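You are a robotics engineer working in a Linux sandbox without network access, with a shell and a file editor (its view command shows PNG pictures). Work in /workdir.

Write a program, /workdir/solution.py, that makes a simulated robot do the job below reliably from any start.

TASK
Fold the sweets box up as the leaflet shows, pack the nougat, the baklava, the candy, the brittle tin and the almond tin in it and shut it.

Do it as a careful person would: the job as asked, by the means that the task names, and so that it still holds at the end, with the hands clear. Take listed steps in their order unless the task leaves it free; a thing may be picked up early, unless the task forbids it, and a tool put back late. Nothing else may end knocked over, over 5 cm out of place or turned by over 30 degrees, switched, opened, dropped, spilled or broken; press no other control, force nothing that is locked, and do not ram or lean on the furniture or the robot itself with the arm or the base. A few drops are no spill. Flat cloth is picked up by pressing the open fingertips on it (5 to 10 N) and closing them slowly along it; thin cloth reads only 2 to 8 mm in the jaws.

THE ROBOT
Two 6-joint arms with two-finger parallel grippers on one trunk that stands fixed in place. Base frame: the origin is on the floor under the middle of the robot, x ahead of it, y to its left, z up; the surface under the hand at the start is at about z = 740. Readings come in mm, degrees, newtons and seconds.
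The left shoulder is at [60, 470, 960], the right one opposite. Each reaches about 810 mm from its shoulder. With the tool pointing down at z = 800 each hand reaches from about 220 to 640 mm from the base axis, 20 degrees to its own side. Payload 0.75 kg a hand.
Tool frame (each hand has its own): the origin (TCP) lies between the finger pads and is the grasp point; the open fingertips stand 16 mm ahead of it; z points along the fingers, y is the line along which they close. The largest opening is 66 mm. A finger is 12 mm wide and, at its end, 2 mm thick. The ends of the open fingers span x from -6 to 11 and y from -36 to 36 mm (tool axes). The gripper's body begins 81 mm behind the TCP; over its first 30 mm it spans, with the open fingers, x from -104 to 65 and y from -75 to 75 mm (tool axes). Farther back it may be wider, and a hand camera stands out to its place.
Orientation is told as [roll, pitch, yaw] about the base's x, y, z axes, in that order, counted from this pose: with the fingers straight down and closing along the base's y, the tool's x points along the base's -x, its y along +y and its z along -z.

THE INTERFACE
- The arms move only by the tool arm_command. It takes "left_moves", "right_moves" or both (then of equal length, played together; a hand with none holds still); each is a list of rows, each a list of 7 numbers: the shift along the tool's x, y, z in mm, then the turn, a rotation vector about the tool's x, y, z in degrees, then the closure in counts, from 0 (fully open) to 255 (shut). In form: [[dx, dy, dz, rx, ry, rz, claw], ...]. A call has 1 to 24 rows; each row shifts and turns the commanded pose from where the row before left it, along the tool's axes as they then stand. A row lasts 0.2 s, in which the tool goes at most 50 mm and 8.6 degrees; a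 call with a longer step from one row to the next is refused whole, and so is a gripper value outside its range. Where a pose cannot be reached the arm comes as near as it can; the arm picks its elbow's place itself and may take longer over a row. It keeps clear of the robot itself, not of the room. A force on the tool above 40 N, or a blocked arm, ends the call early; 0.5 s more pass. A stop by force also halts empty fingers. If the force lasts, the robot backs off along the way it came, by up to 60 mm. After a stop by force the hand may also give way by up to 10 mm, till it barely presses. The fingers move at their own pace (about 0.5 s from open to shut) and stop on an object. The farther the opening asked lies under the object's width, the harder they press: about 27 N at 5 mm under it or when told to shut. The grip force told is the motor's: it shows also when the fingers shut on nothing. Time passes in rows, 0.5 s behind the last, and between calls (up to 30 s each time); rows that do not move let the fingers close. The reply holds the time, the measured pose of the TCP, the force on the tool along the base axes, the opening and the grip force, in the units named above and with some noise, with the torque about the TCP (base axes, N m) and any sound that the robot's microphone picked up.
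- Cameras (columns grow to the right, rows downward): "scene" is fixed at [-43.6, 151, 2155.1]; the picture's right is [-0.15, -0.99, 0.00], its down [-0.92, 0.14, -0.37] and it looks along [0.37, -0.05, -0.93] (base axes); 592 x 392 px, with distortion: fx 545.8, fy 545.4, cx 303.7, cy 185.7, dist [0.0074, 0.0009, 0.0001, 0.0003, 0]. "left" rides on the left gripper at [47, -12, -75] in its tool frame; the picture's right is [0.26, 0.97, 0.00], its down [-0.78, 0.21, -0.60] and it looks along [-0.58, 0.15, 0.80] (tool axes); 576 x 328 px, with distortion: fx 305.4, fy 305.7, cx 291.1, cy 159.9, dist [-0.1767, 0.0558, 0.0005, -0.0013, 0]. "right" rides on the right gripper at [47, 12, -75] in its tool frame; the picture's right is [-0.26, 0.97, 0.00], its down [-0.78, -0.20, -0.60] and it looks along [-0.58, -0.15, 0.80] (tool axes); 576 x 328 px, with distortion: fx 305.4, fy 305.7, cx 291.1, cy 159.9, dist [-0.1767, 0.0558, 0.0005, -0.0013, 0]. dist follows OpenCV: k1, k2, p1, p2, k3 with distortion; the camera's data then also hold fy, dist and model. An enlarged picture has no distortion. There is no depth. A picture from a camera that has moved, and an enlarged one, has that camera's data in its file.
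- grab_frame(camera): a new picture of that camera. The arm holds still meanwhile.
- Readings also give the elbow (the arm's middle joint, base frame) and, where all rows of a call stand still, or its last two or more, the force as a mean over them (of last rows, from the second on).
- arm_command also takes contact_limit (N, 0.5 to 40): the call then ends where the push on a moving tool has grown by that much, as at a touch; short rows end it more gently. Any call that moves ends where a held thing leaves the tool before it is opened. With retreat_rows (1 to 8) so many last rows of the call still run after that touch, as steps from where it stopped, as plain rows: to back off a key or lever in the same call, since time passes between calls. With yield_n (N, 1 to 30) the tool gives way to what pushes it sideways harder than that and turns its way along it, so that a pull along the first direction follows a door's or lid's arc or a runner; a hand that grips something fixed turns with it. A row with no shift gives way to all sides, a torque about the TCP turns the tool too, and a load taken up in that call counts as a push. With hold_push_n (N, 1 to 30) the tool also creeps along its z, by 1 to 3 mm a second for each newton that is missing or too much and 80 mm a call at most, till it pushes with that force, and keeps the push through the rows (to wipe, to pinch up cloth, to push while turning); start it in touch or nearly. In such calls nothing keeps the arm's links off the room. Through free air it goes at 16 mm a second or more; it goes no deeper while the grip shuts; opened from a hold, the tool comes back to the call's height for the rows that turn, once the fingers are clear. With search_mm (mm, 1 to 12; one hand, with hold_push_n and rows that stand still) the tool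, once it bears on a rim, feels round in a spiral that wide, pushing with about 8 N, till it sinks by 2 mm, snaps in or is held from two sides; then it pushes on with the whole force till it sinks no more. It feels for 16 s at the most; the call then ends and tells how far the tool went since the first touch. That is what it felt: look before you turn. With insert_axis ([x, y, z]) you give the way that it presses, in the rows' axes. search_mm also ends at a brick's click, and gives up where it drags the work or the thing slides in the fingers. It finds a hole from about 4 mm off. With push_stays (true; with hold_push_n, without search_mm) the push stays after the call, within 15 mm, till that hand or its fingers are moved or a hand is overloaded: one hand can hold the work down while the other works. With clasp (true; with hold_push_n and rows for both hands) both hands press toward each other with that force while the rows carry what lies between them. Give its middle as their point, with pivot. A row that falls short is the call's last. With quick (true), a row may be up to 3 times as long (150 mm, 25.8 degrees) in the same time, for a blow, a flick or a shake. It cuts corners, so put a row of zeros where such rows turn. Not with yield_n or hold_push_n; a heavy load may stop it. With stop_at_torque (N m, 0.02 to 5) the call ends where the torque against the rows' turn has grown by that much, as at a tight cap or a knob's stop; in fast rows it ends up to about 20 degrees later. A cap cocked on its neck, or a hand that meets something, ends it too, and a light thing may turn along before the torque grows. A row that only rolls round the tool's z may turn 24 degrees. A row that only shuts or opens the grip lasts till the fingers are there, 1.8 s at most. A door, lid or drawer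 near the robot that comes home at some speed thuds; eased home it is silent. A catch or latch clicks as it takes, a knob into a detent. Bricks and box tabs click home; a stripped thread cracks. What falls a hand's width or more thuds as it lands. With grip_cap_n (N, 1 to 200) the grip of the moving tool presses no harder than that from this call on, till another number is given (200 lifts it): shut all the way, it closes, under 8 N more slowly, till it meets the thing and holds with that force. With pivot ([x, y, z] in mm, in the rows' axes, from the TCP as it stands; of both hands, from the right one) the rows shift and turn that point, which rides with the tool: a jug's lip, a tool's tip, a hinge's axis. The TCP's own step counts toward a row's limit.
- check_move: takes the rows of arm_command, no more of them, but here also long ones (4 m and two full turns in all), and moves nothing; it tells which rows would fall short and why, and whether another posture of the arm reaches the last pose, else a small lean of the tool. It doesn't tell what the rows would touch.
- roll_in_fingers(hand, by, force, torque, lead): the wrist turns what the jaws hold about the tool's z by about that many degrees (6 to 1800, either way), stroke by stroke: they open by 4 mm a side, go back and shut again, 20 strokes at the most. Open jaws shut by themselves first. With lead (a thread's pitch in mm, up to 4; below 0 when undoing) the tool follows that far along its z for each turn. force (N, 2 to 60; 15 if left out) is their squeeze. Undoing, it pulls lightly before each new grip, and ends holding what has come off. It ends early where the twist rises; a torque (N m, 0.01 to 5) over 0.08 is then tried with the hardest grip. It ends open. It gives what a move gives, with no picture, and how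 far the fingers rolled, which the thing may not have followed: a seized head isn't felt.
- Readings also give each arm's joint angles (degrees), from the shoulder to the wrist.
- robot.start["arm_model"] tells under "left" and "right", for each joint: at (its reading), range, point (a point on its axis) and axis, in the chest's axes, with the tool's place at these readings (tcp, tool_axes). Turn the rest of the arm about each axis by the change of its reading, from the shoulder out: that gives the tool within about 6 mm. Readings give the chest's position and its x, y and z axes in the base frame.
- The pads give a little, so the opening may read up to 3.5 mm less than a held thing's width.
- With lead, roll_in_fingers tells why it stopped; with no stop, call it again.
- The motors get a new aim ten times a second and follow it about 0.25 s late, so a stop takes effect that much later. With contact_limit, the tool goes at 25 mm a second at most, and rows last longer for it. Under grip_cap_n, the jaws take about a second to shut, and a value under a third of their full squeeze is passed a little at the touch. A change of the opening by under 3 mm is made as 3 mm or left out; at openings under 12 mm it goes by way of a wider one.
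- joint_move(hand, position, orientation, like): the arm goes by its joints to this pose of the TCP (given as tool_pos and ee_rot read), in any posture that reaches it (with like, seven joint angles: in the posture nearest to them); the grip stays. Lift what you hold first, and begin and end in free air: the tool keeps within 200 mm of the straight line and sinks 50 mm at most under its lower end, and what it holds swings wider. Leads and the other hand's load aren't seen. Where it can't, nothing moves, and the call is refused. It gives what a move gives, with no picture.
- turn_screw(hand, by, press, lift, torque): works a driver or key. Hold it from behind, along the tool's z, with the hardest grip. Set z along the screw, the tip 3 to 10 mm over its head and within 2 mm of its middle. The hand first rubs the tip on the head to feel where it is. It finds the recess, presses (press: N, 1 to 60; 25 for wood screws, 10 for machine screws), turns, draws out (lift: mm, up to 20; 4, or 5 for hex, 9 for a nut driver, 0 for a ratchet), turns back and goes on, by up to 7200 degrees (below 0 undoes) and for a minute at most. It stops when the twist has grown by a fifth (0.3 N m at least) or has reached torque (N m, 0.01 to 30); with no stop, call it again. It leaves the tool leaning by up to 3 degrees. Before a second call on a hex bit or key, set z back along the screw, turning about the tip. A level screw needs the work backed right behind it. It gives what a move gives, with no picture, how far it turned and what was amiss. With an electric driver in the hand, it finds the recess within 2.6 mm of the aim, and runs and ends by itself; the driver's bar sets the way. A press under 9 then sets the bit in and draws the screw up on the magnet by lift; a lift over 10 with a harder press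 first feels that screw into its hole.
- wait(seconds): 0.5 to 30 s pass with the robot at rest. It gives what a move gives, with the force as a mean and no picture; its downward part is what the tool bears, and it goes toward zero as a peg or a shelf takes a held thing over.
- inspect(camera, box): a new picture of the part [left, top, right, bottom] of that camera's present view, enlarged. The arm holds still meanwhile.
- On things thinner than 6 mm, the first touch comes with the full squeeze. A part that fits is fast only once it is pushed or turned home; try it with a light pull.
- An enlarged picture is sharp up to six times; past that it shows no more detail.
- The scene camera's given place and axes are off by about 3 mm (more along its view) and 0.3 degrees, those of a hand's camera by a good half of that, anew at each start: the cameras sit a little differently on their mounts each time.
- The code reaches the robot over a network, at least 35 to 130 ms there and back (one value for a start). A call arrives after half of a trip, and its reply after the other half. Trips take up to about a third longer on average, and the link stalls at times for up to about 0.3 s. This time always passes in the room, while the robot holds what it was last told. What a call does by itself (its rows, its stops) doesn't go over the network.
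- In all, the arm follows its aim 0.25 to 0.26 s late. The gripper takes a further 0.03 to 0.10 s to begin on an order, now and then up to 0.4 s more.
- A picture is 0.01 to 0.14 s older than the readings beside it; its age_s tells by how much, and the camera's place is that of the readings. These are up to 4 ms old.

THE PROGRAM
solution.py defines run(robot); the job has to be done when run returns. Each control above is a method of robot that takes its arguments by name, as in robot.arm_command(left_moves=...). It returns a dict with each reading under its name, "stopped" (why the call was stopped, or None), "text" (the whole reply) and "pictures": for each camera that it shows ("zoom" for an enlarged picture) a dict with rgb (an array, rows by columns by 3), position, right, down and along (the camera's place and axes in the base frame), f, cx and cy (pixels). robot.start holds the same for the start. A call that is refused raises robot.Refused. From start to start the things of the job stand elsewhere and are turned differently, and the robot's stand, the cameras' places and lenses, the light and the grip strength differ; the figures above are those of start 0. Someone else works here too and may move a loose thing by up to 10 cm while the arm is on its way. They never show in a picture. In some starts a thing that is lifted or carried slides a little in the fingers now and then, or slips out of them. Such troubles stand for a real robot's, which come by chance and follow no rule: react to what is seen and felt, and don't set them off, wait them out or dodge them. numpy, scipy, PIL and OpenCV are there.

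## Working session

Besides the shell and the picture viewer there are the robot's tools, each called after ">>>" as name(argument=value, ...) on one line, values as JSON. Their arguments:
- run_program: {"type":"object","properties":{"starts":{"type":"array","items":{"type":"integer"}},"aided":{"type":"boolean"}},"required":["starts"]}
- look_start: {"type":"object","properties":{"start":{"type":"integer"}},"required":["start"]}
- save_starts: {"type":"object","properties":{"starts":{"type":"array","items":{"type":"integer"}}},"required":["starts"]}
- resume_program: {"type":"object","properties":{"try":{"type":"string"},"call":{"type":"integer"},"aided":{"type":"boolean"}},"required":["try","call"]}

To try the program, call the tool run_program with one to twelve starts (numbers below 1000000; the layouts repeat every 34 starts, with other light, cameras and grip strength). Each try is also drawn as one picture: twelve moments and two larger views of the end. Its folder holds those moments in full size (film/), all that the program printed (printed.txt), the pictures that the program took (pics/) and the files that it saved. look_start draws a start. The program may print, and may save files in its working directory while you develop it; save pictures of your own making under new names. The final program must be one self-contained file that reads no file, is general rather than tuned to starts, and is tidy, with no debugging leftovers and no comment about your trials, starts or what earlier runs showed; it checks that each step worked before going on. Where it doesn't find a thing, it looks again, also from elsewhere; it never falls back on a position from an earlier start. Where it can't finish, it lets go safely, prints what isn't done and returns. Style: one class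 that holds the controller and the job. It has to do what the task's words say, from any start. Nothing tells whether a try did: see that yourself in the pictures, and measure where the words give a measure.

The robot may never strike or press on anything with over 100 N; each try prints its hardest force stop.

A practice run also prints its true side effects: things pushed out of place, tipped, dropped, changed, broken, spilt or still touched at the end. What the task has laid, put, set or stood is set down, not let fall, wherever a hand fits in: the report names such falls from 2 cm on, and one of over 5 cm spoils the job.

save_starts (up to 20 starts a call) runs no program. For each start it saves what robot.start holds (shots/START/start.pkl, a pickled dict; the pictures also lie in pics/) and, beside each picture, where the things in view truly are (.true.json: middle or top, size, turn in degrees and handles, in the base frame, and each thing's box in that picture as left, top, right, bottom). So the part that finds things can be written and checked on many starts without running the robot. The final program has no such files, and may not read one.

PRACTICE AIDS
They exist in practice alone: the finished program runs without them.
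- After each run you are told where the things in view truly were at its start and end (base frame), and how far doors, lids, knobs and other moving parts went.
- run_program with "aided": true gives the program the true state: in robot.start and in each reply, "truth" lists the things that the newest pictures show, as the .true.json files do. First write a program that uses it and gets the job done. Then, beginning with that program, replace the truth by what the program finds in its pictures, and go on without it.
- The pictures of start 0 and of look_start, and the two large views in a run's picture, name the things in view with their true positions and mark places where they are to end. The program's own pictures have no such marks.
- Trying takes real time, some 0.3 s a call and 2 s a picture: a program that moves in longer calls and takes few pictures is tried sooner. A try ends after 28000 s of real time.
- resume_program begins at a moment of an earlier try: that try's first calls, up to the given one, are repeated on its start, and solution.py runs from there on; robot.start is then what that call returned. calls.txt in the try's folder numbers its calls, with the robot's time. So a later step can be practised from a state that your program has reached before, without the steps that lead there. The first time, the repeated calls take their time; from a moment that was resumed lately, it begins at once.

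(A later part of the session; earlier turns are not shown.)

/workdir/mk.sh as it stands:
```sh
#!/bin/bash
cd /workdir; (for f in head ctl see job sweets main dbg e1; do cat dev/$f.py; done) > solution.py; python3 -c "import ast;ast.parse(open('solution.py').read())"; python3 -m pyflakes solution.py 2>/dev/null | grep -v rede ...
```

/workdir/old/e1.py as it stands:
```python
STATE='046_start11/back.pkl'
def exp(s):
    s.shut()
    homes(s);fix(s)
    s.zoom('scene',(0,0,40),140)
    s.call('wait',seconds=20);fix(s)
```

```bash
cd /workdir && cat dev/job.py
```

```text
    # ------------------------------------------------------------------ planning

    def standing(self, folds, skip=()):
        """The panels that are off the table, as blocks (map from the base frame, low corner, high corner)."""
        found = []
        for name, F in panel_frames(folds).items():
            outline = np.array(PANELS[name][3], float)
            if name not in skip and carry(F, np.c_[outline, 0 * outline[:, 0]])[:, 2].max() > 4:
                found.append((inverse(self.box() @ F), np.r_[outline.min(0), 0], np.r_[outline.max(0), CARD]))
        return found

    def lying(self, skip=None):
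        """The sweets as blocks."""
        return [(inverse(on_table(place)), size * (-0.5, -0.5, 0), size * (0.5, 0.5, 1) + CARD * UP)
                for name, place in self.sweets.items() if name != skip for size in [np.array(SWEETS[name].size)]]

    def room(self, balls, blocks, touching=()):
        """Least gap from a hand to table, trunk, easel and blocks; the fingers may touch the last named."""
        centre, radius, depth = balls[:, :3], balls[:, 3], balls[:, 4]
        x, z = centre[:, 0], centre[:, 2]
        weight = np.maximum(1, 70 / (depth + 20))
        gaps = [(z - radius - TABLE - CARD)[depth > 40],
                (np.hypot(np.maximum(x - 165, 0), np.maximum(825 - z, 0)) - radius)[depth < 200],
                (np.maximum(self.far_edge + 0.2 * (z - TABLE) - x, abs(centre[:, 1]) - 300) - radius)[depth > 70]]
        for group, part in ((blocks, depth > 0), (touching, depth > 70)):
            for F, low, high in group:
                p = carry(F, centre)
                gaps.append(((np.linalg.norm(p - np.clip(p, low, high), axis=1) - radius) * weight)[part])
        return min(gap.min() for gap in gaps)

    def slack(self, hand, poses, forces=(0, 0, 0)):
        """Degrees that the nearest joint has left along poses at which the fingertips push with forces."""
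        q = np.array([self.solve(hand, M) for M in poses])
        if abs(np.diff(q, axis=0, prepend=q[:1])).max() > 100 or (q > JOINT_HIGH).any() or (q < JOINT_LOW).any():
            return -1.0
        if np.any(forces):
            forces = np.broadcast_to(forces, (len(q), 3))
            q = np.r_[q, q + [joint_loads(hand, *pair)[1] / SERVO for pair in zip(q, forces)]]
        low, high = (q - JOINT_LOW) * (1, 1, 1, 1, 0.4, 0.5), (JOINT_HIGH - q) * (1, 1, 1, 1, 1, 0.5)
        return min(low.min(), high.min())

    def tips_on(self, spot, R):
        """Pose with orientation R whose fingertips' lower edge is at a spot of the box."""
        edge = 4.5 * np.sign(R[2, 0]) * (abs(R[2, 0]) > 0.1)
        return frame(R, carry(self.box(), spot)) @ frame(p=(edge, 0, 0))

    def holds(self, hand, spots, scenes, force, rolls=(0, 180)):
        """Ways to press the fingertips on one of the spots, as (room, worth, pose, opening, balls), best first."""
        found = []
        for (spot, worth), heading, tilt, roll in product(spots, range(-110, 31, 20), (0, 15, 25, 35, 45), rolls):
            M = self.tips_on(spot, lean(heading * SIDE[hand], tilt, roll))
            slack = self.slack(hand, [M], force)
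            if slack > 2:
                for opening in (OPEN, 40) if spot[2] == CARD else (0,):
                    balls = hand_balls(hand, M, opening)
                    room = min(self.room(balls[balls[:, 4] > 15], scene) for scene in scenes)
                    balls = np.r_[balls, hand_balls(hand, self.back_off(M, 65), opening)[2 * len(FINGER):]]
                    found.append((min(slack * 2, room, 18), worth - tilt / 15 + opening / 15, M, opening, balls))
        return sorted(found, key=lambda o: -o[0] - o[1])

    @staticmethod
    def pair(works, holds):
        """The way to work and the way to hold that suit each other best, as (merit, room, work, hold)."""
        best = (-np.inf, -np.inf, None, None)
        for work, hold in product(works, holds):
            if min(work[0], hold[0]) + work[1] + hold[1] > best[0]:
                room = min(work[0], hold[0], room_between(work[-1], hold[-1]) - 10)
                best = max(best, (room + work[1] + hold[1], room, work, hold), key=lambda b: b[0])
        return best

    def plan(self, courses, marks, spots, moving):
        """Choose among (hand, worth, course) and among the spots where the other hand may hold the card."""
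        family = set(moving) | {n for n in PANELS if PANELS[n][0] in moving}
        others, choices = self.standing(self.folds, family) + self.lying(), []
        own = [self.standing({**self.folds, **courses[0][2](u).folds}, set(PANELS) - family) for u in marks]
        for hand in sorted({c[0] for c in courses}):
            works = []
            for _, worth, course in (c for c in courses if c[0] == hand):
                steps = [course(u) for u in marks]
                slack = self.slack(hand, [s.pose for s in steps], [1.5 * s.force for s in steps])
                if slack > 2:
                    balls = [hand_balls(hand, step.pose, step.opening) for step in steps]
                    room = min(self.room(b, others, o) for b, o in zip(balls, own))
                    balls.append(hand_balls(hand, self.back_off(steps[0].pose, 120), steps[0].opening)[2 * len(FINGER):])
                    works.append((min(2 * slack, room, 18), worth, hand, course, np.vstack(balls)))
            holds = self.holds(OTHER[hand], spots, [others + o for o in own], -21 * UP)
            choices.append(self.pair(sorted(works, key=lambda o: -o[0] - o[1]), holds))
        _, room, work, hold = max(choices, key=lambda c: c[0])
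        if room < -2:
            raise Failed(f"there is no room for both hands at the {title(moving[0])}")
        print('plan', title(moving[0]), round(room, 1), np.round(work[:2], 1), work[2], work[3](marks[0]).pose[:3, 2], np.round(hold[:2], 1), carry(inverse(self.box()), hold[2][:3, 3]), hold[2][:3, 2], hold[3])  #dev
        return work[2], work[3], hold[2], hold[3]

    # ------------------------------------------------------------------ working on the card

    def press_down(self, hand, M, opening, force):
        """Put the fingertips on the card and keep them pressed."""
        self.travel(hand, self.back_off(M, 65), opening)
        self.move(hand, frame(p=6 * UP) @ M, step=12)
        self.settle(hand)
        self.follow(**{hand: self.line(hand, [M], step=3) + [(M, opening, -6 * UP)]})
        self.goal[hand] = M = self.pose(hand)
        self.follow(**{hand: [(M, opening, force * k) for k in (0.6, 0.85, 1)]})
        self.say('press', hand)
        short = -force[2] - self.reply[hand + "_contact_force"][2]
        if abs(short) > 3:
            self.follow(**{hand: [(M, opening, force - np.clip(0.8 * short, -6, 6) * UP)]})

    def let_up(self, hand):
        M = self.goal[hand]
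        path = [(M, self.opening(hand), self.push[hand] * k) for k in (0.6, 0.3, 0)]
        self.follow(**{hand: path + self.line(hand, [frame(p=8 * UP) @ M, self.back_off(M, 70)], step=15)})

    def play(self, hand, steps, gain=1.0, grip=None):
        path = [(s.pose, s.opening, (*(gain * s.force), s.finger * s.opening / 2)) for s in steps]
        self.follow(grip, **{hand: path})

    def engage(self, hand, step, hold, spread, opening=0):
        """Hold the card down with the other hand and bring the working one to its first step."""
        push = unit(step.force * (1, 1, 0))
        wide = frame(p=-push * (3 if opening else 7)) @ step.pose
        self.travel(hand, self.back_off(wide, 120), max(opening, step.opening))
        self.press_down(OTHER[hand], hold, spread, -2 * push - 21 * UP)
        self.move(hand, self.back_off(wide, 55 if opening else 25), step=20)
        self.move(hand, wide, step=8)
        self.settle(hand, 1.5)
        self.move(hand, step.pose, step=4, opening=step.opening)

    def steer(self, hand, course, start, goal, stride=12):
        """Push along a course, by as much force as it takes to keep up; tells how far it got, and the gain."""
        marks = np.arange(start, goal + 20.0)
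        track = np.array([carry(s.pose, (0, s.finger * s.opening / 2, 0)) for s in map(course, marks)])
        at, gain, finger = start, 1.0, course(start).finger
        for _ in range(40):
            aim = min(goal + 1, at + stride)
            self.play(hand, [course((at + aim) / 2), course(aim)], gain)
            miss = np.linalg.norm(track - carry(self.pose(hand), (0, finger * self.width(hand) / 2, 0)), axis=1)
            at = marks[miss.argmin()]
            gain = max(0.4, gain + 0.04 * (aim - at))
            self.say(f'aim {aim:.0f} got {at:.0f} off {miss.min():.1f} gain {gain:.2f}', hand)
            if at >= goal - 1 or gain > 2.6 or miss.min() > 9:
                break
        self.rep(f'got {at:.0f} off {miss.min():.1f} gain {gain:.2f}', hand)
        return at, gain

    def ease(self, hand, course, at, gain):
        """Let a bent panel spring back gently, and take both hands off."""
        rest = 0.65 * (at - 17)
        self.folds.update(course(rest + 5).folds)
        self.follow(**{hand: [(s.pose, s.opening, (*(max(0, 0.7 * gain * (u - rest) / (at - rest)) * s.force), 0))
                              for u in np.linspace(at, rest - 6, 10) for s in [course(u)]]})
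        self.say('eased', hand)
        self.move(hand, opening=min(OPEN, self.opening(hand) + 12))
        self.move(hand, self.goal[hand] @ frame(p=(0, 0, -45)), self.back_off(self.goal[hand], 85), step=15)
        self.let_up(OTHER[hand])

    def drag(self, goal):
        """Slide the flat blank toward a place, with both open fingertips pressed on it."""
        def poses(option):
            return [on_table(p) @ frame(p=(0, 60, CARD)) @ frame(lean(*option[1:])) for p in (self.place, goal)]

        def merit(option):
            room = min(self.room(hand_balls(option[0], M, OPEN), self.lying()) for M in poses(option))
            return min(2 * self.slack(option[0], poses(option), -8 * UP), room, 20) - option[2] / 5

        best = max(product(HANDS, range(0, 360, 15), (0, 15, 30), (0, 180)), key=merit)
        hand, (A, B) = best[0], poses(best)
        self.travel(hand, frame(p=20 * UP) @ A, OPEN)
        self.move(hand, frame(p=3 * UP) @ A, step=5)
        self.move(hand, A, force=-7 * UP, rest=1)
        self.move(hand, B, step=4, force=-7 * UP, rest=2)
        self.rep('dragged', hand)
        self.place = np.array(goal, float)
        self.let_up(hand)

    def crease(self, name, along):
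        """Frame of a crease on the table: x runs out over the flat panel, y along the crease."""
        _, point, axis, _ = PANELS[name]
        axis = np.r_[axis, 0.0]
        return self.box() @ frame(np.c_[np.cross(UP, axis), -axis, UP], np.r_[point, 0] + along * abs(axis))

    @staticmethod
    def pinch_pose(C, tilt, finger, x, z, angle, width):
        """Pose with the inner fingertip at x, z by a crease, rolled inward by angle."""
        R = turn(1, -angle) @ turn(0, tilt) @ axes(-UP, (finger, 0, 0))
        return C @ frame(R, (x, 0, z + 4.5 * abs(sin(tilt)))) @ frame(p=(0, finger * width / 2, 0))

    def pinch(self, name, height, middle, roll=42, press=18):
        """Start a fold: one fingertip pins the crease, the other takes the edge, and the hand rolls inward."""
        width = height * cos(self.folds[name]) + 2.5
        level, wide = -np.degrees(np.arctan2(2.6, width)), width + 5
        blocks = self.standing(self.folds, [name] + [n for n in PANELS if PANELS[n][0] == name]) + self.lying()
        other = {h: self.balls(OTHER[h]) for h in HANDS}

        def merit(option):
            hand, along, tilt, finger = option
            poses = [self.pinch_pose(self.crease(name, middle + along), tilt, finger, -2, z, a, width)
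                     for z, a in ((60, 0), (CARD, 0), (CARD, roll / 2), (CARD, roll))]
            slack = self.slack(hand, poses, -press * UP)
            balls = [hand_balls(hand, M, wide) for M in poses] if slack > 0 else []
            room = min([min(self.room(b, blocks), room_between(b, other[hand])) for b in balls] or [-99])
            return min(2 * slack, room, 16) - abs(tilt) / 4 - abs(along) / 15 + slack / 20

        best = max(product(HANDS, (-25, 0, 25), range(-30, 31, 10), (1, -1)), key=merit)
        if merit(best) < -8:
            raise Failed(f"there is no room to pinch the {title(name)}")
        print('pinch', title(name), best, round(merit(best), 1))  #dev
        hand, along, tilt, finger = best
        C = self.crease(name, middle + along)
        pose = partial(self.pinch_pose, C, tilt, finger)
        self.travel(hand, pose(-2, 25, level, wide), wide)
        self.move(hand, pose(-2, 9, level, wide), step=8)
        self.settle(hand)
        self.follow(**{hand: self.line(hand, [pose(-2, CARD + 1, level, wide)], step=4)
                       + [(pose(-2, CARD, level, wide), wide, (0, 0, -0.6 * press, 0))]})
        self.move(hand, pose(-2, CARD, level, width), force=(0, 0, -press, -0.4 * finger * width),
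                  opening=0, grip=16, rest=6)
        width = self.width(hand)
        x = carry(inverse(C) @ self.pose(hand), (0, -finger * width / 2, 0))[0]
        self.rep(f'shut x {x:.1f} g {self.reply[hand+"_finger_force"]}', hand)
        self.goal[hand] = pose(x, CARD, level, width)
        self.move(hand, pose(x, CARD, level + roll, width), force=(0, 0, -press, -finger * width / 2), step=5, rest=1)
        self.rep(f'roll {np.degrees(np.arccos(-self.pose(hand)[2,2])):.1f}', hand)
        self.call("wait", seconds=7)
        wide = min(OPEN, self.width(hand) + 18)
        self.move(hand, pose(x, CARD, level + roll - 7, wide), force=(0, 0, -press / 3, -finger * wide / 2),
                  opening=wide, rest=1)
        self.folds[name] = 25.0
        self.move(hand, *(pose(x - 2, CARD + z, level + roll / 3, OPEN) for z in (6, 60)), opening=OPEN, grip=200)

    @staticmethod
    def bend_step(name, height, C, out, tilt, finger, angle):
        """One finger's inner face behind a panel that stands at angle."""
        along, normal = np.array([cos(angle), 0, sin(angle)]), np.array([sin(angle), 0, -cos(angle)])
        out = np.interp(angle, (40, 100), (out, min(out, 5)))
        up = along if angle > 84 - out else np.array([sin(out + 6), 0, cos(out + 6)])
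        tip = height * along + CARD / 2 * (normal + UP) - BITE * up
        tip[2] = max(tip[2], 4 + 4.5 * abs(sin(tilt)))
        opening = np.interp(angle, (30, 90), (36, 22))
        R = turn(1, out) @ turn(0, tilt) @ axes(-UP, (finger, 0, 0))
        lever = np.interp(angle, (75, 90), (height, height - BITE))
        rise = np.interp(angle, (15, 60, 90, 160), (35, 5, 0, -70))
        force = C[:3, :3] @ np.array([-cos(rise), 0, sin(rise)]) * 4.4 * height / lever / sin(angle + rise)
        return Step(C @ frame(R, tip) @ frame(p=(0, -finger * opening / 2, 0)), opening, force, finger, {name: angle})

    def bend(self, name, height, middle, goal):
        """Fold a half raised panel over to goal while the other hand holds the card down."""
        start = self.folds[name]
        courses = [(hand, out / 4 - abs(tilt) / 10,
                    partial(self.bend_step, name, height, self.crease(name, middle + along), out, tilt, finger))
                   for hand, along, out, tilt, finger in product(
                       HANDS, (-15, 15), (12, 20, 28), (-40, -30, -15, 0, 15, 30, 40), (1, -1))]
        C = inverse(self.box()) @ self.crease(name, middle)
        spots = [(carry(C, (-d, a, CARD)).round(3), -d / 12 - abs(a) / 25) for d in (85, 110) for a in (-45, 0, 45)]
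        hand, course, *hold = self.plan(courses, np.linspace(start, goal, 5), spots, [name])
        self.engage(hand, course(start), *hold)
        at, gain = self.steer(hand, course, start, goal)
        self.call("wait", seconds=10)
        self.rep("dwelt", hand)
        self.ease(hand, course, at, gain)

    def ear_step(self, name, tilted, finger, angle):
        """One finger's inner face low behind an ear that has turned by angle."""
        end = np.sign(PANELS[name][1][1])
        F = self.box() @ panel_frames({**self.folds, name: angle})[name]
        inward = unit(F[:3, 2] * (1, 1, 0))
        facing = turn(2, name[1] * end * np.interp(angle, (0, 150), (8, -12))) @ inward
        R = axes(tilted[:, 2], -finger * facing)
        tip = carry(F, (94.5 * name[1], np.interp(angle, (60, 140), (128, 133)) * end, -0.5))
        tip[2] = TABLE + np.interp(angle, (20, 60), (17, 11))
        opening = np.interp(angle, (120, 150), (9, 5)) + 38 * max(0, tilted[:, 2] @ inward)
        return Step(frame(R, tip) @ frame(p=(0, -finger * opening / 2, 0)), opening, 1.5 * inward, finger,
                    {name: angle})

    def tuck(self, name, goal):
        """Turn an ear inward."""
        start, inward = self.folds[name], -name[1] * self.box()[:3, 0]
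        away = -np.sign(PANELS[name][1][1])
        aslant = unit(inward + away * self.box()[:3, 1])
        courses = [(hand, -tilt / 4 + 40 * min(0, R[:, 2] @ inward, R[:, 2] @ aslant),
                    partial(self.ear_step, name, R, finger))
                   for hand in HANDS for heading, tilt in [(0, 0), *product((-60, -90, -120), (8, 16, 24))]
                   for R in [lean(heading * SIDE[hand], tilt)] for finger in (1, -1)]
        spots = [((0, d, CARD), -d / 12) for d in (10, 30)] if away > 0 else [(RIM, 0)]
        hand, course, *hold = self.plan(courses, np.linspace(start, goal, 5), spots, [name])
        self.engage(hand, course(start), *hold, opening=26)
        at, gain = self.steer(hand, course, start, goal, 18)
        self.call("wait", seconds=10)
        self.rep("dwelt", hand)
        self.ease(hand, course, at, gain)

    def roll_step(self, preset, along, tilt, finger, angle):
        """The fingers behind the front wall, its rim and the inner wall, which have turned by angle in all."""
        folds = {"front": np.clip(angle - preset, 0, 90), "rim": np.clip(angle - preset - 90, 0, 90)}
        folds["inner"] = angle - folds["front"] - folds["rim"]
        C = self.crease("front", along)
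        F = inverse(C) @ self.box() @ panel_frames(folds)["inner"]
        tip = carry(F, (along, -141 - np.interp(angle, (120, 180), (36, 31)),
                        np.interp(angle, (90, 180, 220), (-3, -1, 0))))
        out = np.interp(angle, (20, 60, 180, 270), (32, 38, 38, 0))
        if angle < 60:
            under = carry(F, (along, -190, 0)) - BITE * np.array([sin(out - 20), 0, cos(out - 20)]) + (3, 0, 0)
            tip += min(1, (60 - angle) / 20) * (under - tip)
            tip[2] = max(tip[2], 4)
        opening = np.interp(angle, (70, 150), (0, 50)) if angle < 165 else (CARD / 2 - tip[0]) / cos(out)
        opening = max(opening, np.interp(angle, (150, 165, 180), (50, 52, 0)) * (angle > 150))
        rise = np.interp(angle, (15, 60, 105, 180, 225, 270), (45, 25, 0, -55, -40, -20))
        size = np.interp(angle, (15, 100, 115, 180, 270), (2.5, 2.5, 5, 7, 6))
        R = turn(1, out) @ turn(0, tilt) @ axes(-UP, (-finger, 0, 0))
        force = C[:3, :3] @ np.array([-cos(rise), 0, sin(rise)]) * size
        return Step(C @ frame(R, tip) @ frame(p=(0, -finger * opening / 2, 0)), opening, force, finger, folds)

    def pressers(self, hand, balls):
        """The best way for a hand to press on the rim beside the other one, as (room, pose)."""
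        far = np.sign(cos(self.place[2]))
        spots = [((x * far, -78, 57), -abs(x + 55) / 15) for x in (-65, -50)]
        holds = self.holds(hand, spots, [self.lying()], -28 * UP, (90, 270))
        holds = [(room, worth + 8 * abs(M[:3, 0] @ self.box()[:3, 1]), M, b) for room, worth, M, _, b in holds]
        _, room, _, hold = self.pair([(18, 0, balls)], sorted(holds, key=lambda o: -o[0] - o[1]))
        return room, hold and hold[2]

    def roll_over(self):
        """Raise the front wall, roll the inner wall over the ears and press its tabs into their slots."""
        start = self.folds["front"] + self.folds["rim"] + self.folds["inner"]
        preset, along = start - self.folds["front"], 25 * np.sign(cos(self.place[2]))
        hand, other = self.front_hand(), OTHER[self.front_hand()]
        courses = []
        for tilt, finger in product((-20, -10, 0, 10, 20), (1, -1)):
            course = partial(self.roll_step, preset, along, tilt, finger)
            room = self.pressers(other, hand_balls(hand, course(270).pose, 10))[0]
            courses.append((hand, min(room, 12) - abs(tilt) / 3, course))
        spots = [((0, d, CARD), -d / 12) for d in (20, 40)]
        marks = [u for u in (start, 60, 105, 150, 190, 230, 270) if u >= start]
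        hand, course, *hold = self.plan(courses, marks, spots, ["front", "rim"])
        self.engage(hand, course(start), *hold)
        at, gain = self.steer(hand, course, start, 180)
        if at < 172:
            self.ease(hand, course, at, gain)
            return
        for first in range(185, 270, 30):
            with suppress(Stopped):
                self.play(hand, [course(u) for u in range(first, first + 30, 5)])
            self.say(f'v {first}', hand)
        self.folds.update(front=90.0, rim=58.0, inner=120.0)
        self.let_up(other)
        self.latch(hand, course(270).pose)

    def latch(self, hand, M):
        """With the doubled wall between one hand's fingers, press on its rim with the other till the tabs click."""
        other = OTHER[hand]
        for force in (26, 31, 34):
            for grip in (12, 12, 5):
                with suppress(Stopped):
                    self.move(hand, M, opening=0, grip=grip, rest=4)
                self.say(f'squeeze {grip}', hand)
            self.place[:2] += self.box()[:2, 1] * (carry(inverse(self.box()), self.pose(hand)[:3, 3])[1] + 80.5)
            self.rep(f'squeezed {self.place}', hand)
            room, P = self.pressers(other, self.balls(hand))
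            print('presser', round(room, 1), P[:3, 2])  #dev
            if room < -2:
                raise Failed("there is no room to press on the rim")
            self.heard = ""
            self.press_down(other, P, 0, -(force - 6) * UP)
            for push in (force, force, force + 2):
                self.follow(**{other: [(self.goal[other], 0, self.push[other] * (1, 1, 0) - push * UP)] * 4})
                self.follow(3, **{hand: [(M, 0, (0, 0, 0))] * 8})
                self.rep(f'press {self.heard} w {self.width(hand)}', other)
                if self.heard.count("click") > 1:
                    break
            self.call("wait", seconds=3)
            self.let_up(other)
            if "click" in self.heard:
                break
        self.folds.update(front=90.0, rim=82.0, inner=97.0)
        self.move(hand, opening=28, grip=200, rest=2)
        self.move(hand, M @ frame(p=(0, 0, -60)), step=15)

    def front_hand(self):
        return "right" if cos(self.place[2]) > 0 else "left"

    def lift_step(self, name, along, out, finger, angle):
        """The fingers on a wing of the lid, which has risen by angle."""
        folds = {"back": angle, "lid": 0}
        F = self.box() @ panel_frames({**self.folds, **folds})[name]
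        R = self.box()[:3, :3] @ turn(0, 0.7 * angle - out) @ axes(-UP, (finger, 0, 0))
        return Step(frame(R, carry(F, (103 * name[1], along, CARD / 2))), 26, F[:3, 1] * angle / 35, 0, folds)

    def lift_lid(self, goal=70):
        """Take the lid by a wing and raise it, so that a hand can get behind it."""
        start = self.folds["back"]
        courses = [(hand, -abs(out - 30) / 10, partial(self.lift_step, ("wing", s), along, out, finger))
                   for hand, s, along, out, finger in product(HANDS, (1, -1), (195, 215), (20, 30, 40), (1, -1))]
        spots = [((x, y, CARD), y / 10) for x in (-30, 0, 30) for y in (-20, 10)]
        hand, course, *hold = self.plan(courses, np.linspace(start, goal, 4), spots, ["back", "lid"])
        self.travel(hand, course(start).pose @ frame(p=(0, 0, -70)), 26)
        self.press_down(OTHER[hand], *hold, -21 * UP)
        self.move(hand, course(start).pose, step=12)
        self.move(hand, opening=0, grip=12, rest=5)
        self.play(hand, [course(u)._replace(opening=0) for u in np.linspace(start, goal, 17)[1:]])
        self.rep('up', hand)
        self.call("wait", seconds=8)
        self.play(hand, [course(u)._replace(opening=0) for u in np.linspace(goal, 0.45 * goal, 9)], 0)
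        self.folds.update(back=0.4 * goal, lid=0.0)
        self.move(hand, opening=26, grip=200, rest=1)
        self.move(hand, self.goal[hand] @ frame(p=(0, 0, -50)), step=15)
        self.let_up(OTHER[hand])

    def lid_step(self, R, rest, reach, angle):
        """The shut fingertips on the outside of the lid, which points angle from flat."""
        back = np.interp(angle, (sum(rest), max(112, sum(rest) + 35)), (rest[0], 90))
        folds = {"back": back, "lid": angle - back}
        F = self.box() @ panel_frames(folds)["lid"]
        along, inward = F[:3, 1], F[:3, 2]
        clear = np.degrees(np.arctan2(R[:, 2] @ inward, -R[:, 2] @ along))
        short, depth = max(0, 12 - clear), np.interp(clear, (15, 50), (BITE + 5, 158 - reach))
        tip = carry(F, (0, 292.5 - depth * cos(short), -depth * sin(short))) - inward * 4 * abs(R[:, 0] @ inward)
        return Step(frame(R, tip), 0, inward * 170 / (175 - depth), 0, folds)

    def behind_lid(self, goal, reach, hold=None):
        """Hold the box by its rim and bring the other hand behind the lid; tells that hand and its course."""
        rest, hand = (self.folds["back"], self.folds["lid"]), OTHER[self.front_hand()]
        courses = [(hand, -abs(tilt - 45) / 5 - aside / 10,
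                    partial(self.lid_step, lean(self.place[2] - 90 + aside * SIDE[hand], tilt, roll), rest, reach))
                   for tilt, aside, roll in product((30, 38, 45, 52), (0, 15, 30), (0, 90, 180, 270))]
        _, course, pose, _ = self.plan(courses, np.linspace(sum(rest), goal, 5), [(RIM, 0)], ["back", "lid"])
        first = course(sum(rest))
        wide = frame(p=-12 * unit(first.force)) @ first.pose
        self.travel(hand, wide @ frame(p=(0, 0, -45)), 0)
        self.press_down(OTHER[hand], pose if hold is None else hold, 0, -18 * UP)
        self.move(hand, wide, step=10)
        return hand, course

    def raise_back(self):
        """Stand the back wall up and let its crease set."""
        start = self.folds["back"] + self.folds["lid"]
        hand, course = self.behind_lid(118, 70)
        self.play(hand, [course(u) for u in np.linspace(start, 118, 24)])
        self.rep('up', hand)
        self.call("wait", seconds=10)
        self.play(hand, [course(u) for u in np.linspace(118, 52, 14)], 0)
        self.folds.update(back=44.0, lid=12.0)
        self.move(hand, self.goal[hand] @ frame(p=(0, 0, -50)), step=15)
        self.let_up(OTHER[hand])

    def horn_pose(self, tilt, depth):
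        """The shut fingers leaning out over the rim by tilt, with their tips depth past its inner corner."""
        R = lean(self.place[2] + 90, tilt, 180)
        return frame(R, carry(self.box(), (0, -75.5, 54))) @ frame(p=(4.5 + 0.3 * max(depth, 0), 0, depth))

    def shut(self):
        """Push the lid down, with the other hand's fingers as a shoehorn for the flap."""
        start, front = self.folds["back"] + self.folds["lid"], self.front_hand()
        hand, course = self.behind_lid(150, 95, self.tips_on(RIM, lean(self.place[2] + 90, 45, 180)))
        self.play(hand, [course(u) for u in np.linspace(start, 144, 23)])
        self.rep('ajar', hand)
        M = self.goal[front]
        self.follow(**{front: [(M, 0, self.push[front] * k) for k in (0.6, 0.3, 0)]
                       + self.line(front, [self.horn_pose(44, 0) @ frame(p=(3, 0, 0)), self.horn_pose(42, 6)], step=4)})
        self.rep('horn', front)
        stages = np.array([(144, 42, 6, 1, 0), (148, 38, 7, 1, 1), (152, 27, 7, 2, 3), (158, 24, 7, 3, 4),
                           (163, 28, 7, 3.5, 4), (167, 35, 6, 3.5, 4), (171, 42, 5, 3.5, 4)])
        for a, b in zip(stages, stages[1:]):
            marks = np.linspace(a, b, 5)[1:]
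            self.follow(**{front: [(self.horn_pose(*m[1:3]), 0, m[4] * self.box()[:3, 1] - 2 * UP) for m in marks],
                           hand: [(course(m[0]).pose, 0, m[3] * course(m[0]).force) for m in marks]})
            self.say(f'horn {b}', front)
            self.rep(f'horn {b[0]}', hand)
        self.move(front, self.goal[front] @ frame(p=(0, 0, -12)), self.back_off(self.goal[front], 70), step=6)
        self.rep('off', hand)
        self.play(hand, [course(u) for u in np.linspace(172, 180, 6)], 3)
        self.play(hand, [course(180)] * 3, 5)
        self.rep('down', hand)
        if self.pose(hand)[2, 3] > course(177).pose[2, 3]:
            self.play(hand, [course(u) for u in np.linspace(168, 80, 22)], 0)
            self.folds.update(back=55.0, lid=45.0)
            self.move(hand, self.goal[hand] @ frame(p=(0, 0, -50)), step=15)
        else:
            self.call("wait", seconds=10)
            self.folds.update(back=89.0, lid=93.0, flap=87.0)
            self.let_up(hand)
```

```bash
cd /workdir && cat dev/sweets.py dev/main.py dev/dbg.py dev/e1.py dev/mock.py dev/off.py
```

```text
    # ------------------------------------------------------------------ the sweets

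    def grips(self, name, place, tilt, turns, things):
        """Ways to have the fingers on a sweet at a place, as (merit, pose), best first."""
        sweet, found = SWEETS[name], []
        height = (CARD if self.in_box(place) else 0) + 7 + 4.5 * abs(sin(tilt))
        for yaw in range(0, 360, 15) if sweet.round else turns:
            R = turn(2, yaw) @ turn(0, tilt) @ axes(-UP, (1, 0, 0))
            M = on_table(place) @ frame(R, R[:, 2] * (6, 6, 0) + height * UP)
            poses = [M, M @ frame(p=(0, 0, -40))]
            slack = self.slack(sweet.hand, poses + [frame(p=70 * UP) @ M])
            if slack > 1.5:
                opening = sweet.size[yaw // 90 % 2] + (5 if self.in_box(place) else 10)
                room = min(self.room(hand_balls(sweet.hand, X, opening), things) for X in poses)
                roll = abs(self.solve(sweet.hand, M)[5])
                found.append((min(2 * slack, 2 * room, 16) + min(room, 30) / 10 - roll / 100, M, opening))
        return sorted(found, key=lambda o: -o[0])

    def in_box(self, place):
        return abs(carry(inverse(self.box()), (*place[:2], TABLE))).max() < 84

    def transfer_plan(self, name, goal, turns):
        """The best way to take a sweet to a goal, as (merit, pose at the pick, pose at the goal, opening)."""
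        things, best = self.standing(self.folds) + self.lying(name), (-np.inf, None, None, None)
        for tilt, across in product((0, 10, -10, 18, -18, 26, -26, 34, -34), turns):
            picks, drops = (self.grips(name, p, tilt, (across, across + 180), things) for p in (self.sweets[name], goal))
            if picks and drops:
                merit = min(picks[0][0], drops[0][0]) - abs(tilt) / 8 + across / 45
                best = max(best, (merit, picks[0][1], drops[0][1], drops[0][2]), key=lambda b: b[0])
        return best

    def free_spots(self, name, zone):
        """Places on the bare table, clear of the zone and the other sweets, nearest first."""
        hand = SWEETS[name].hand
        bare = cv2.distanceTransform(self.bare, cv2.DIST_L2, 5) * GRID[1]
        spots = [np.array([x, y * SIDE[hand]], float) for x in range(300, 600, 25) for y in range(250, 560, 25)]
        spots = [p for p in spots if bare[int(p[0] / GRID[1]), int((p[1] + 750) / GRID[1])] > 55
                 and cv2.pointPolygonTest(zone, tuple(p), True) < -85
                 and all(np.linalg.norm(p - q[:2]) > 95 for n, q in self.sweets.items() if n != name)]
        return sorted(spots, key=lambda p: np.linalg.norm(p - self.sweets[name][:2]) + abs(p[0] - 440))

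    def zone(self, places):
        """The ground that the flat blank covers at the places."""
        rim = np.array([e[1] for e in self.edges])
        return cv2.convexHull(np.float32(np.vstack([carry(on_table(p), rim)[:, :2] for p in places])))

    def set_aside(self, name, zone):
        """Move a sweet to a free spot, turned so that it is easy to pack."""
        for spot in self.free_spots(name, zone)[:6]:
            if self.transfer_plan(name, (*spot, 0), (0, 90))[0] > 4:
                return self.transfer(name, np.r_[spot, 0], (0, 90))
        raise Failed(f"there is no place to put the {name} aside")

    def transfer(self, name, goal, turns):
        """Pick a sweet up and set it down at a goal."""
        hand = SWEETS[name].hand
        self.examine(name)
        merit, pick, drop, opening = self.transfer_plan(name, goal, turns)
        print('transfer', name, round(merit, 1), pick is not None and pick[:3, 2], drop is not None and drop[:3, 2])  #dev
        if merit < -2:
            raise Failed(f"the {name} cannot be reached")
        wide = opening if self.in_box(self.sweets[name]) else OPEN
        self.travel(hand, pick @ frame(p=(0, 0, -45)), wide, lowest=60)
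        self.move(hand, pick @ frame(p=(0, 0, -20)), step=12)
        self.settle(hand)
        self.move(hand, pick, step=6)
        self.move(hand, opening=0, grip=6, rest=6)
        self.rep(f'grip {self.reply[hand + "_finger_force"]}', hand)
        if self.width(hand) < 25:
            raise Failed(f"the fingers missed the {name}")
        self.move(hand, frame(p=12 * UP) @ pick, pick @ frame(p=(0, 0, -40)), step=10)
        above = frame(p=8 * UP) @ drop @ frame(p=(0, 0, -60 if self.in_box(goal) else -25))
        self.travel(hand, above, 0, lowest=45, load=name)
        if self.width(hand) < 25:
            raise Failed(f"the {name} slipped out")
        self.move(hand, frame(p=22 * UP) @ drop, step=10)
        self.settle(hand)
        self.move(hand, drop, step=5)
        self.move(hand, drop, force=-2 * UP)
        self.rep('set', hand)
        self.move(hand, opening=opening, force=-1 * UP, grip=200, rest=1)
        self.sweets[name] = np.array(goal, float)
        self.move(hand, frame(p=15 * UP) @ drop, above, step=10)

    # ------------------------------------------------------------------ the job

    def attempt(self, action, *arguments, moved=()):
        """Try an action, come clear whatever happens, and look at what has become of the box."""
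        try:
            action(*arguments)
        except (Failed, self.robot.Refused) as trouble:
            print("Trouble:", trouble)
            self.withdraw()
        self.stand_by()
        self.observe(moved)
        self.step_aside()

    def station(self):
        """The place where the arms can best work on the blank."""
        lid = np.sign(cos(self.place[2]))
        return np.array([max(385, self.near_edge + 95), -75 * lid, self.place[2] - wrap(self.place[2] - 90 + 90 * lid)])

    def make_room(self):
        """Move the sweets out of the way and slide the blank square between the arms."""
        self.find_sweets()
        for _ in range(12):
            station = self.station()
            zone = self.zone(np.linspace(self.place, station, 5))
            near = [n for n, p in self.sweets.items() if cv2.pointPolygonTest(zone, tuple(p[:2]), True) > -68]
            if near:
                self.attempt(self.set_aside, near[0], zone)
                self.find_sweets()
            elif (abs(self.place - station) > (8, 12, 4)).any():
                self.attempt(self.drag, station, moved=["floor"])
            else:
                return
        raise Failed("the blank could not be slid into place")

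    def start_fold(self, name, height, middle, enough):
        for _ in range(5):
            if self.folds[name] >= enough:
                return
            self.attempt(self.pinch, name, height, middle, moved=[name])
        raise Failed(f"the {title(name)} did not come off the table")

    def fold(self, name, goal, enough, action):
        """Bend a panel to goal, and farther each time, till it stays at enough."""
        for _ in range(4):
            before = self.folds[name]
            if before >= enough:
                return
            self.attempt(action, goal, moved=[name])
            if self.folds[name] > enough - 20:
                goal = min(152, goal + (enough + 4 - self.folds[name]) / 0.62)
        if self.folds[name] < enough - 6:
            raise Failed(f"the {title(name)} does not stay up")

    def fold_up(self, name, height, middle, goal, enough):
        self.start_fold(name, height, middle, 16)
        self.fold(name, goal, enough, partial(self.bend, name, height, middle))
        self.mark(title(name).replace(' ', '_'))

    def fold_sides(self):
        for side in (1, -1):
            self.fold_up(("side", side), 50, 0, 140, 83)

    def fold_front(self):
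        self.start_fold("inner", 49, 0, 12)
        for side in (1, -1):
            self.fold(("front ear", side), 146, 78, partial(self.tuck, ("front ear", side)))
        self.mark('ears')
        for _ in range(3):
            if not self.locked():
                self.attempt(self.roll_over, moved=["front", "rim", "inner"])
        if not self.locked():
            raise Failed("the front wall did not lock")

    def locked(self):
        return self.folds["front"] > 84 and self.folds["rim"] + self.folds["inner"] > 165

    def fold_back(self):
        for side in (1, -1):
            self.fold(("back ear", side), 146, 78, partial(self.tuck, ("back ear", side)))
        self.mark('bears')
        for side in (1, -1):
            self.fold_up(("wing", side), 42, 228, 141, 86)
        self.fold_up("flap", 42, 0, 128, 70)
        for _ in range(5):
            if self.folds["back"] > 36:
                self.mark('back')
                return
            self.attempt(self.raise_back if self.folds["back"] > 18 else self.lift_lid, moved=["back", "lid"])
        if self.folds["back"] < 18:
            raise Failed("the back wall did not come up")

    def slot(self, name):
        return np.r_[carry(self.box(), (*SWEETS[name].slot, 0))[:2], self.place[2]]

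    def stow(self, name):
        if self.transfer_plan(name, self.slot(name), (0,))[0] > 2 or self.in_box(self.sweets[name]):
            self.transfer(name, self.slot(name), (0,))
        else:
            self.set_aside(name, self.zone([self.place]))

    def pack(self):
        for name in SWEETS:
            for _ in range(5):
                self.find_sweets()
                if np.linalg.norm((self.sweets[name] - self.slot(name))[:2]) < 7:
                    break
                self.attempt(self.stow, name)
            else:
                raise Failed(f"the {name} is not in its place")
        self.mark('packed')

    def close(self):
        for _ in range(4):
            self.attempt(self.shut, moved=["back", "lid", "flap"])
            if self.folds["back"] + self.folds["lid"] > 176:
                return
        raise Failed("the lid does not stay shut")

    def work(self, first=0):
        steps = [("finding the blank", self.calibrate), ("laying it square", self.make_room),
                 ("the side walls", self.fold_sides), ("the front wall", self.fold_front),
                 ("the back wall and the lid", self.fold_back), ("packing", self.pack), ("shutting", self.close)]
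        for i, (_, step) in enumerate(steps):
            if i < first: continue  #dev
            try:
                step()
                self.mark(f'step{i + 1}')
            except (Failed, self.robot.Refused) as trouble:
                print(f"Stopped, because {trouble}. Not done: {', '.join(what for what, _ in steps[i:])}.")
                with suppress(Failed, self.robot.Refused):
                    self.withdraw()
                    self.stand_by()
                return
        print("The box is folded, packed and shut.")


import pickle,os,time
np.set_printoptions(precision=1,suppress=True,linewidth=220)
SHORT={'left side':('side',-1),'right side':('side',1),'left front ear':('front ear',-1),'right front ear':('front ear',1),'left back ear':('back ear',-1),'right back ear':('back ear',1),'left lid wing':('wing',-1),'right lid wing':('wing',1),'front wall':'front','wall top':'rim','inner wall':'inner','back wall':'back','lid':'lid','lid flap':'flap'}
_print=print;T0=time.time()
def print(*a):
    with open('o.txt','a') as f: _print(*a,file=f)
class Dev(BoxFolder):
    def __init__(s,robot,state=None):
        s.log=[];s.tr={};s.ncall=0
        if state:
            s.__dict__.update(pickle.load(open('/workdir/runs/'+state,'rb')));s.robot=robot;s.log=[];s.fresh={}
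            if 'left_tool_pos' in robot.start: s.reply=robot.start
        else: BoxFolder.__init__(s,robot)
        s.note(robot.start)
    def note(s,r):
        s.now={t['name']:t for t in r.get('truth') or []};s.tr.update(s.now);s.piv={**getattr(s,'piv',{}),**s.now};s.fresh={**getattr(s,'fresh',{}),**s.angles()}
    def call(s,control,**k):
        r=BoxFolder.call(s,control,**k);s.ncall+=1;s.note(r)
        s.log.append((control,k,{a:b for a,b in r.items() if a!='pictures'},{h:s.goal[h].copy() for h in HANDS},s.place.copy(),dict(s.folds)))
        return r
    def mark(s,name):
        pickle.dump({k:v for k,v in s.__dict__.items() if k not in('robot','log','reply')}|{'reply':{a:b for a,b in s.reply.items() if a!='pictures'}},open(name+'.pkl','wb'));print('MARK',name,'call',s.ncall,'t',s.reply['clock'],'real',int(time.time()-T0))
    def angles(s):
        return {SHORT[n[11:]]:t['now'] for n,t in s.now.items() if 'now' in t}
    def rep(s,tag,h=None):
        b=s.tr.get('sweets box',{});o=''
        if h: o=f"tip {carry(inverse(s.box()),s.pose(h)[:3,3])} e {s.box()[:3,:3].T@(s.pose(h)[:3,3]-s.goal[h][:3,3])} F {s.box()[:3,:3].T@s.reply[h+'_contact_force']} w {s.reply[h+'_gripper_width']}"
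        nm=lambda k:k if isinstance(k,str) else k[0].replace('front ','f').replace('back ','b')+'+-'[k[1]<0]
        snd=[l for l in s.reply['text'].split('\n') if 'sound' in l or 'hear' in l or 'click' in l]
        print(s.ncall,tag,o,'|',*[int(v) for v in b.get('centre',[])],b.get('yaw'),b.get('tilt') or '',' '.join(f'{nm(k)}={v:.1f}' for k,v in s.angles().items() if abs(v)>.6),*snd)
    def say(s,*a):
        global print
        p=print
        def print(*a):
            with open('v.txt','a') as f: _print(*a,file=f)
        s.rep(*a);print=p
    def finish(s):
        pickle.dump(s.log,open('log.pkl','wb'));s.mark('end')
    def zoom(s,cam,p,half):
        return s.close_up(cam,carry(s.box(),p)+half*np.r_[np.eye(3),-np.eye(3)])
    def keep(s,kind,**k):
        k['views']=[{a:b for a,b in v.items() if a not in('red','blue')} for v in k['views']]
        for v in k['views']: v['rgb']=cv2.imencode('.png',v['rgb'])[1]
        with open('seen.pkl','ab') as f: pickle.dump(dict(k,kind=kind,call=s.ncall,errors=s.errors,mount=s.mount,near=s.near_edge,far=s.far_edge),f)
    def observe(s,moved):
        if not TRUTH: 
            s.fresh={};BoxFolder.observe(s,moved);return
        before=s.place.copy(),dict(s.folds);s.fresh={};s.piv={}
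        pts=np.r_[s.corners(s.folds),s.corners({})]
        views=[s.close_up(h,pts) for h in (*HANDS,'scene')]
        s.folds.update(s.fresh);truth_place(s);s.now=s.piv;s.rep(f'fix {s.place}')
        s.keep('box',views=views,before=before,moved=moved,place=s.place.copy(),folds=dict(s.folds),known=list(s.fresh),sweets=dict(s.sweets))
    def truths(s):
        for n in SWEETS:
            if n in s.tr: s.sweets[n]=np.r_[s.tr[n]['centre'][:2],s.tr[n]['yaw']]
    def find_sweets(s):
        if not TRUTH: return BoxFolder.find_sweets(s)
        views=[s.look('scene')];views[0]['hands']={h:s.balls(h) for h in HANDS};s.truths()
        s.keep('sweets',views=views,sweets=dict(s.sweets),place=s.place.copy(),folds=dict(s.folds))
        print('sweets',{n[:3]:s.tr[n]['centre']+[s.tr[n]['yaw'],s.tr[n]['tilt']] for n in s.sweets})
    def examine(s,name):
        if not TRUTH: return BoxFolder.examine(s,name)
        h=SWEETS[name].hand
        M=max((s.viewpoint(h,np.r_[s.sweets[name][:2],TABLE+15],190,lean(a,t)) for a in range(0,360,20) for t in(0,15)),
              key=lambda M:min(s.slack(h,[M]),10,s.room(hand_balls(h,M,66),s.standing(s.folds))/2)-abs(s.solve(h,M)[5])/30)
        s.travel(h,M,OPEN);s.move(h,rest=1)
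        views=[s.look(h)];views[0]['hands']={h:s.balls(h) for h in HANDS};s.truths()
        s.keep('sweet',views=views,name=name,sweets=dict(s.sweets),place=s.place.copy(),folds=dict(s.folds))
def run(robot):
    s=Dev(robot,STATE)
    try: exp(s)
    except Exception:
        import traceback;print(traceback.format_exc()[-900:])
    finally: s.finish()
PIV={'front':(0,-84),'rim':(0,-134),'inner':(0,-140.8),'back':(0,84),'lid':(0,134.2),'flap':(0,292.2)}
for _s in(1,-1): PIV.update({('side',_s):(84*_s,0),('front ear',_s):(109.7*_s,-80.8),('back ear',_s):(109.7*_s,80.8),('wing',_s):(79.6*_s,213.4)})
def truth_place(s):
    s.now=s.piv;F=panel_frames(s.folds);A=[(0,0)];P=[s.now['sweets box']['centre'][:2]] if 'sweets box' in s.now else []
    if not P: A=[]
    known=s.angles()
    for n,t in s.now.items():
        if 'pivot' in t:
            k=SHORT[n[11:]];p=PANELS[k][0];ok=True
            while p!='floor': ok&=p in known;p=PANELS[p][0]
            if ok: A.append(carry(F[PANELS[k][0]],(*PIV[k],1.5))[:2]);P.append(t['pivot'][:2])
    A=np.array(A,float);P=np.array(P,float)
    if len(A)<3: print('few truth');return
    a,p=A-A.mean(0),P-P.mean(0);yaw=np.degrees(np.arctan2((a[:,0]*p[:,1]-a[:,1]*p[:,0]).sum(),(a*p).sum()))
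    s.place=np.r_[(P-A@turn(2,yaw)[:2,:2].T).mean(0),s.place[2]+wrap(yaw-s.place[2])]
STATE=None;TRUTH=True
def exp(s):
    s.work()
exec(open('/workdir/dev/off.py').read())
import json
class R:
    class Refused(Exception): pass
class Mock(Dev):
    def call(s,control,**k): s.ncall+=1;s.heard='click, click';return s.reply
    def rep(s,*a): pass
    say=rep
    def mark(s,n): pass
    def put(s,h,M,w):
        X=arm_chain(h,s.solve(h,M))[0];s.reply[h+'_tool_pos']=X[:3,3];s.reply[h+'_ee_rot']=Rotation.from_matrix(X[:3,:3]@DOWN).as_euler('xyz',degrees=True)
        s.reply[h+'_gripper_width']=w;s.reply[h+'_contact_force']=[0,0,21]
    def follow(s,grip=None,**paths):
        for h,p in paths.items():
            rows=s.rows_along(h,p);s.claw[h]=rows[-1][6];s.rows+=len(rows)
            for M,o,f in p:
                r=room_between(hand_balls(h,M,o),s.balls(OTHER[h]))
                if r<6 and len(paths)==1: print('  hands close',round(r,1),sys._getframe(1).f_code.co_name,sys._getframe(2).f_code.co_name);break
            s.goal[h],s.push[h]=p[-1][0],np.array(p[-1][2],float);s.command[h]=s.aim_for(h,s.solve(h,s.goal[h]),0,(0,0,0))
            if grip: s.cap=grip
            s.put(h,s.goal[h],p[-1][1] or {16:50,6:50,5:9,12:9,3:9}.get(s.cap,0))
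    def observe(s,moved): pass
    def find_sweets(s): pass
    def examine(s,n): pass
    def anchor(s): s.adrift=False
    def calibrate(s): pass
def make(k,near=None):
    r=R();r.start=pickle.load(open(f'/workdir/shots/{k}/start.pkl','rb'));s=Mock(r);s.reply=dict(s.reply);s.rows=0;s.cap=200
    T={}
    for c in ('scene','left','right'):
        T.update({t['name']:t for t in json.load(open(f'/workdir/shots/{k}/pics/000_{c}.true.json'))['things']})
    b=T['sweets box'];s.place=np.r_[b['centre'][:2],b['yaw']]
    s.sweets={n:np.r_[T[n]['centre'][:2],T[n]['yaw']] if n in T else np.array([450,SIDE[SWEETS[n].hand]*(560-20*i),0.]) for i,n in enumerate(SWEETS)}
    s.near_edge=near or min(300,s.place[0]-135);s.far_edge=max(625,s.near_edge+365);s.bare=np.zeros((300,300),np.uint8);s.bare[int(s.near_edge/5):170,25:275]=1
    return s
if __name__=='__main__':
  for a in sys.argv[1:]:
    k,*n=map(int,a.split(','));s=make(k,*n);t=time.time();print('==',k,s.place,s.near_edge);s.work();print('rows',s.rows,'cpu',round(time.time()-t))
# offline: load a marked state without a robot
import sys,time
exec(open('/workdir/solution.py').read())
print=_print
def load(f):
    s=Dev.__new__(Dev);s.__dict__.update(pickle.load(open('/workdir/runs/'+f,'rb')));return s
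```

```bash
cd /workdir && ./mk.sh; cat dev/e1.py
```

```text
STATE=None;TRUTH=True
def exp(s):
    s.work()
```

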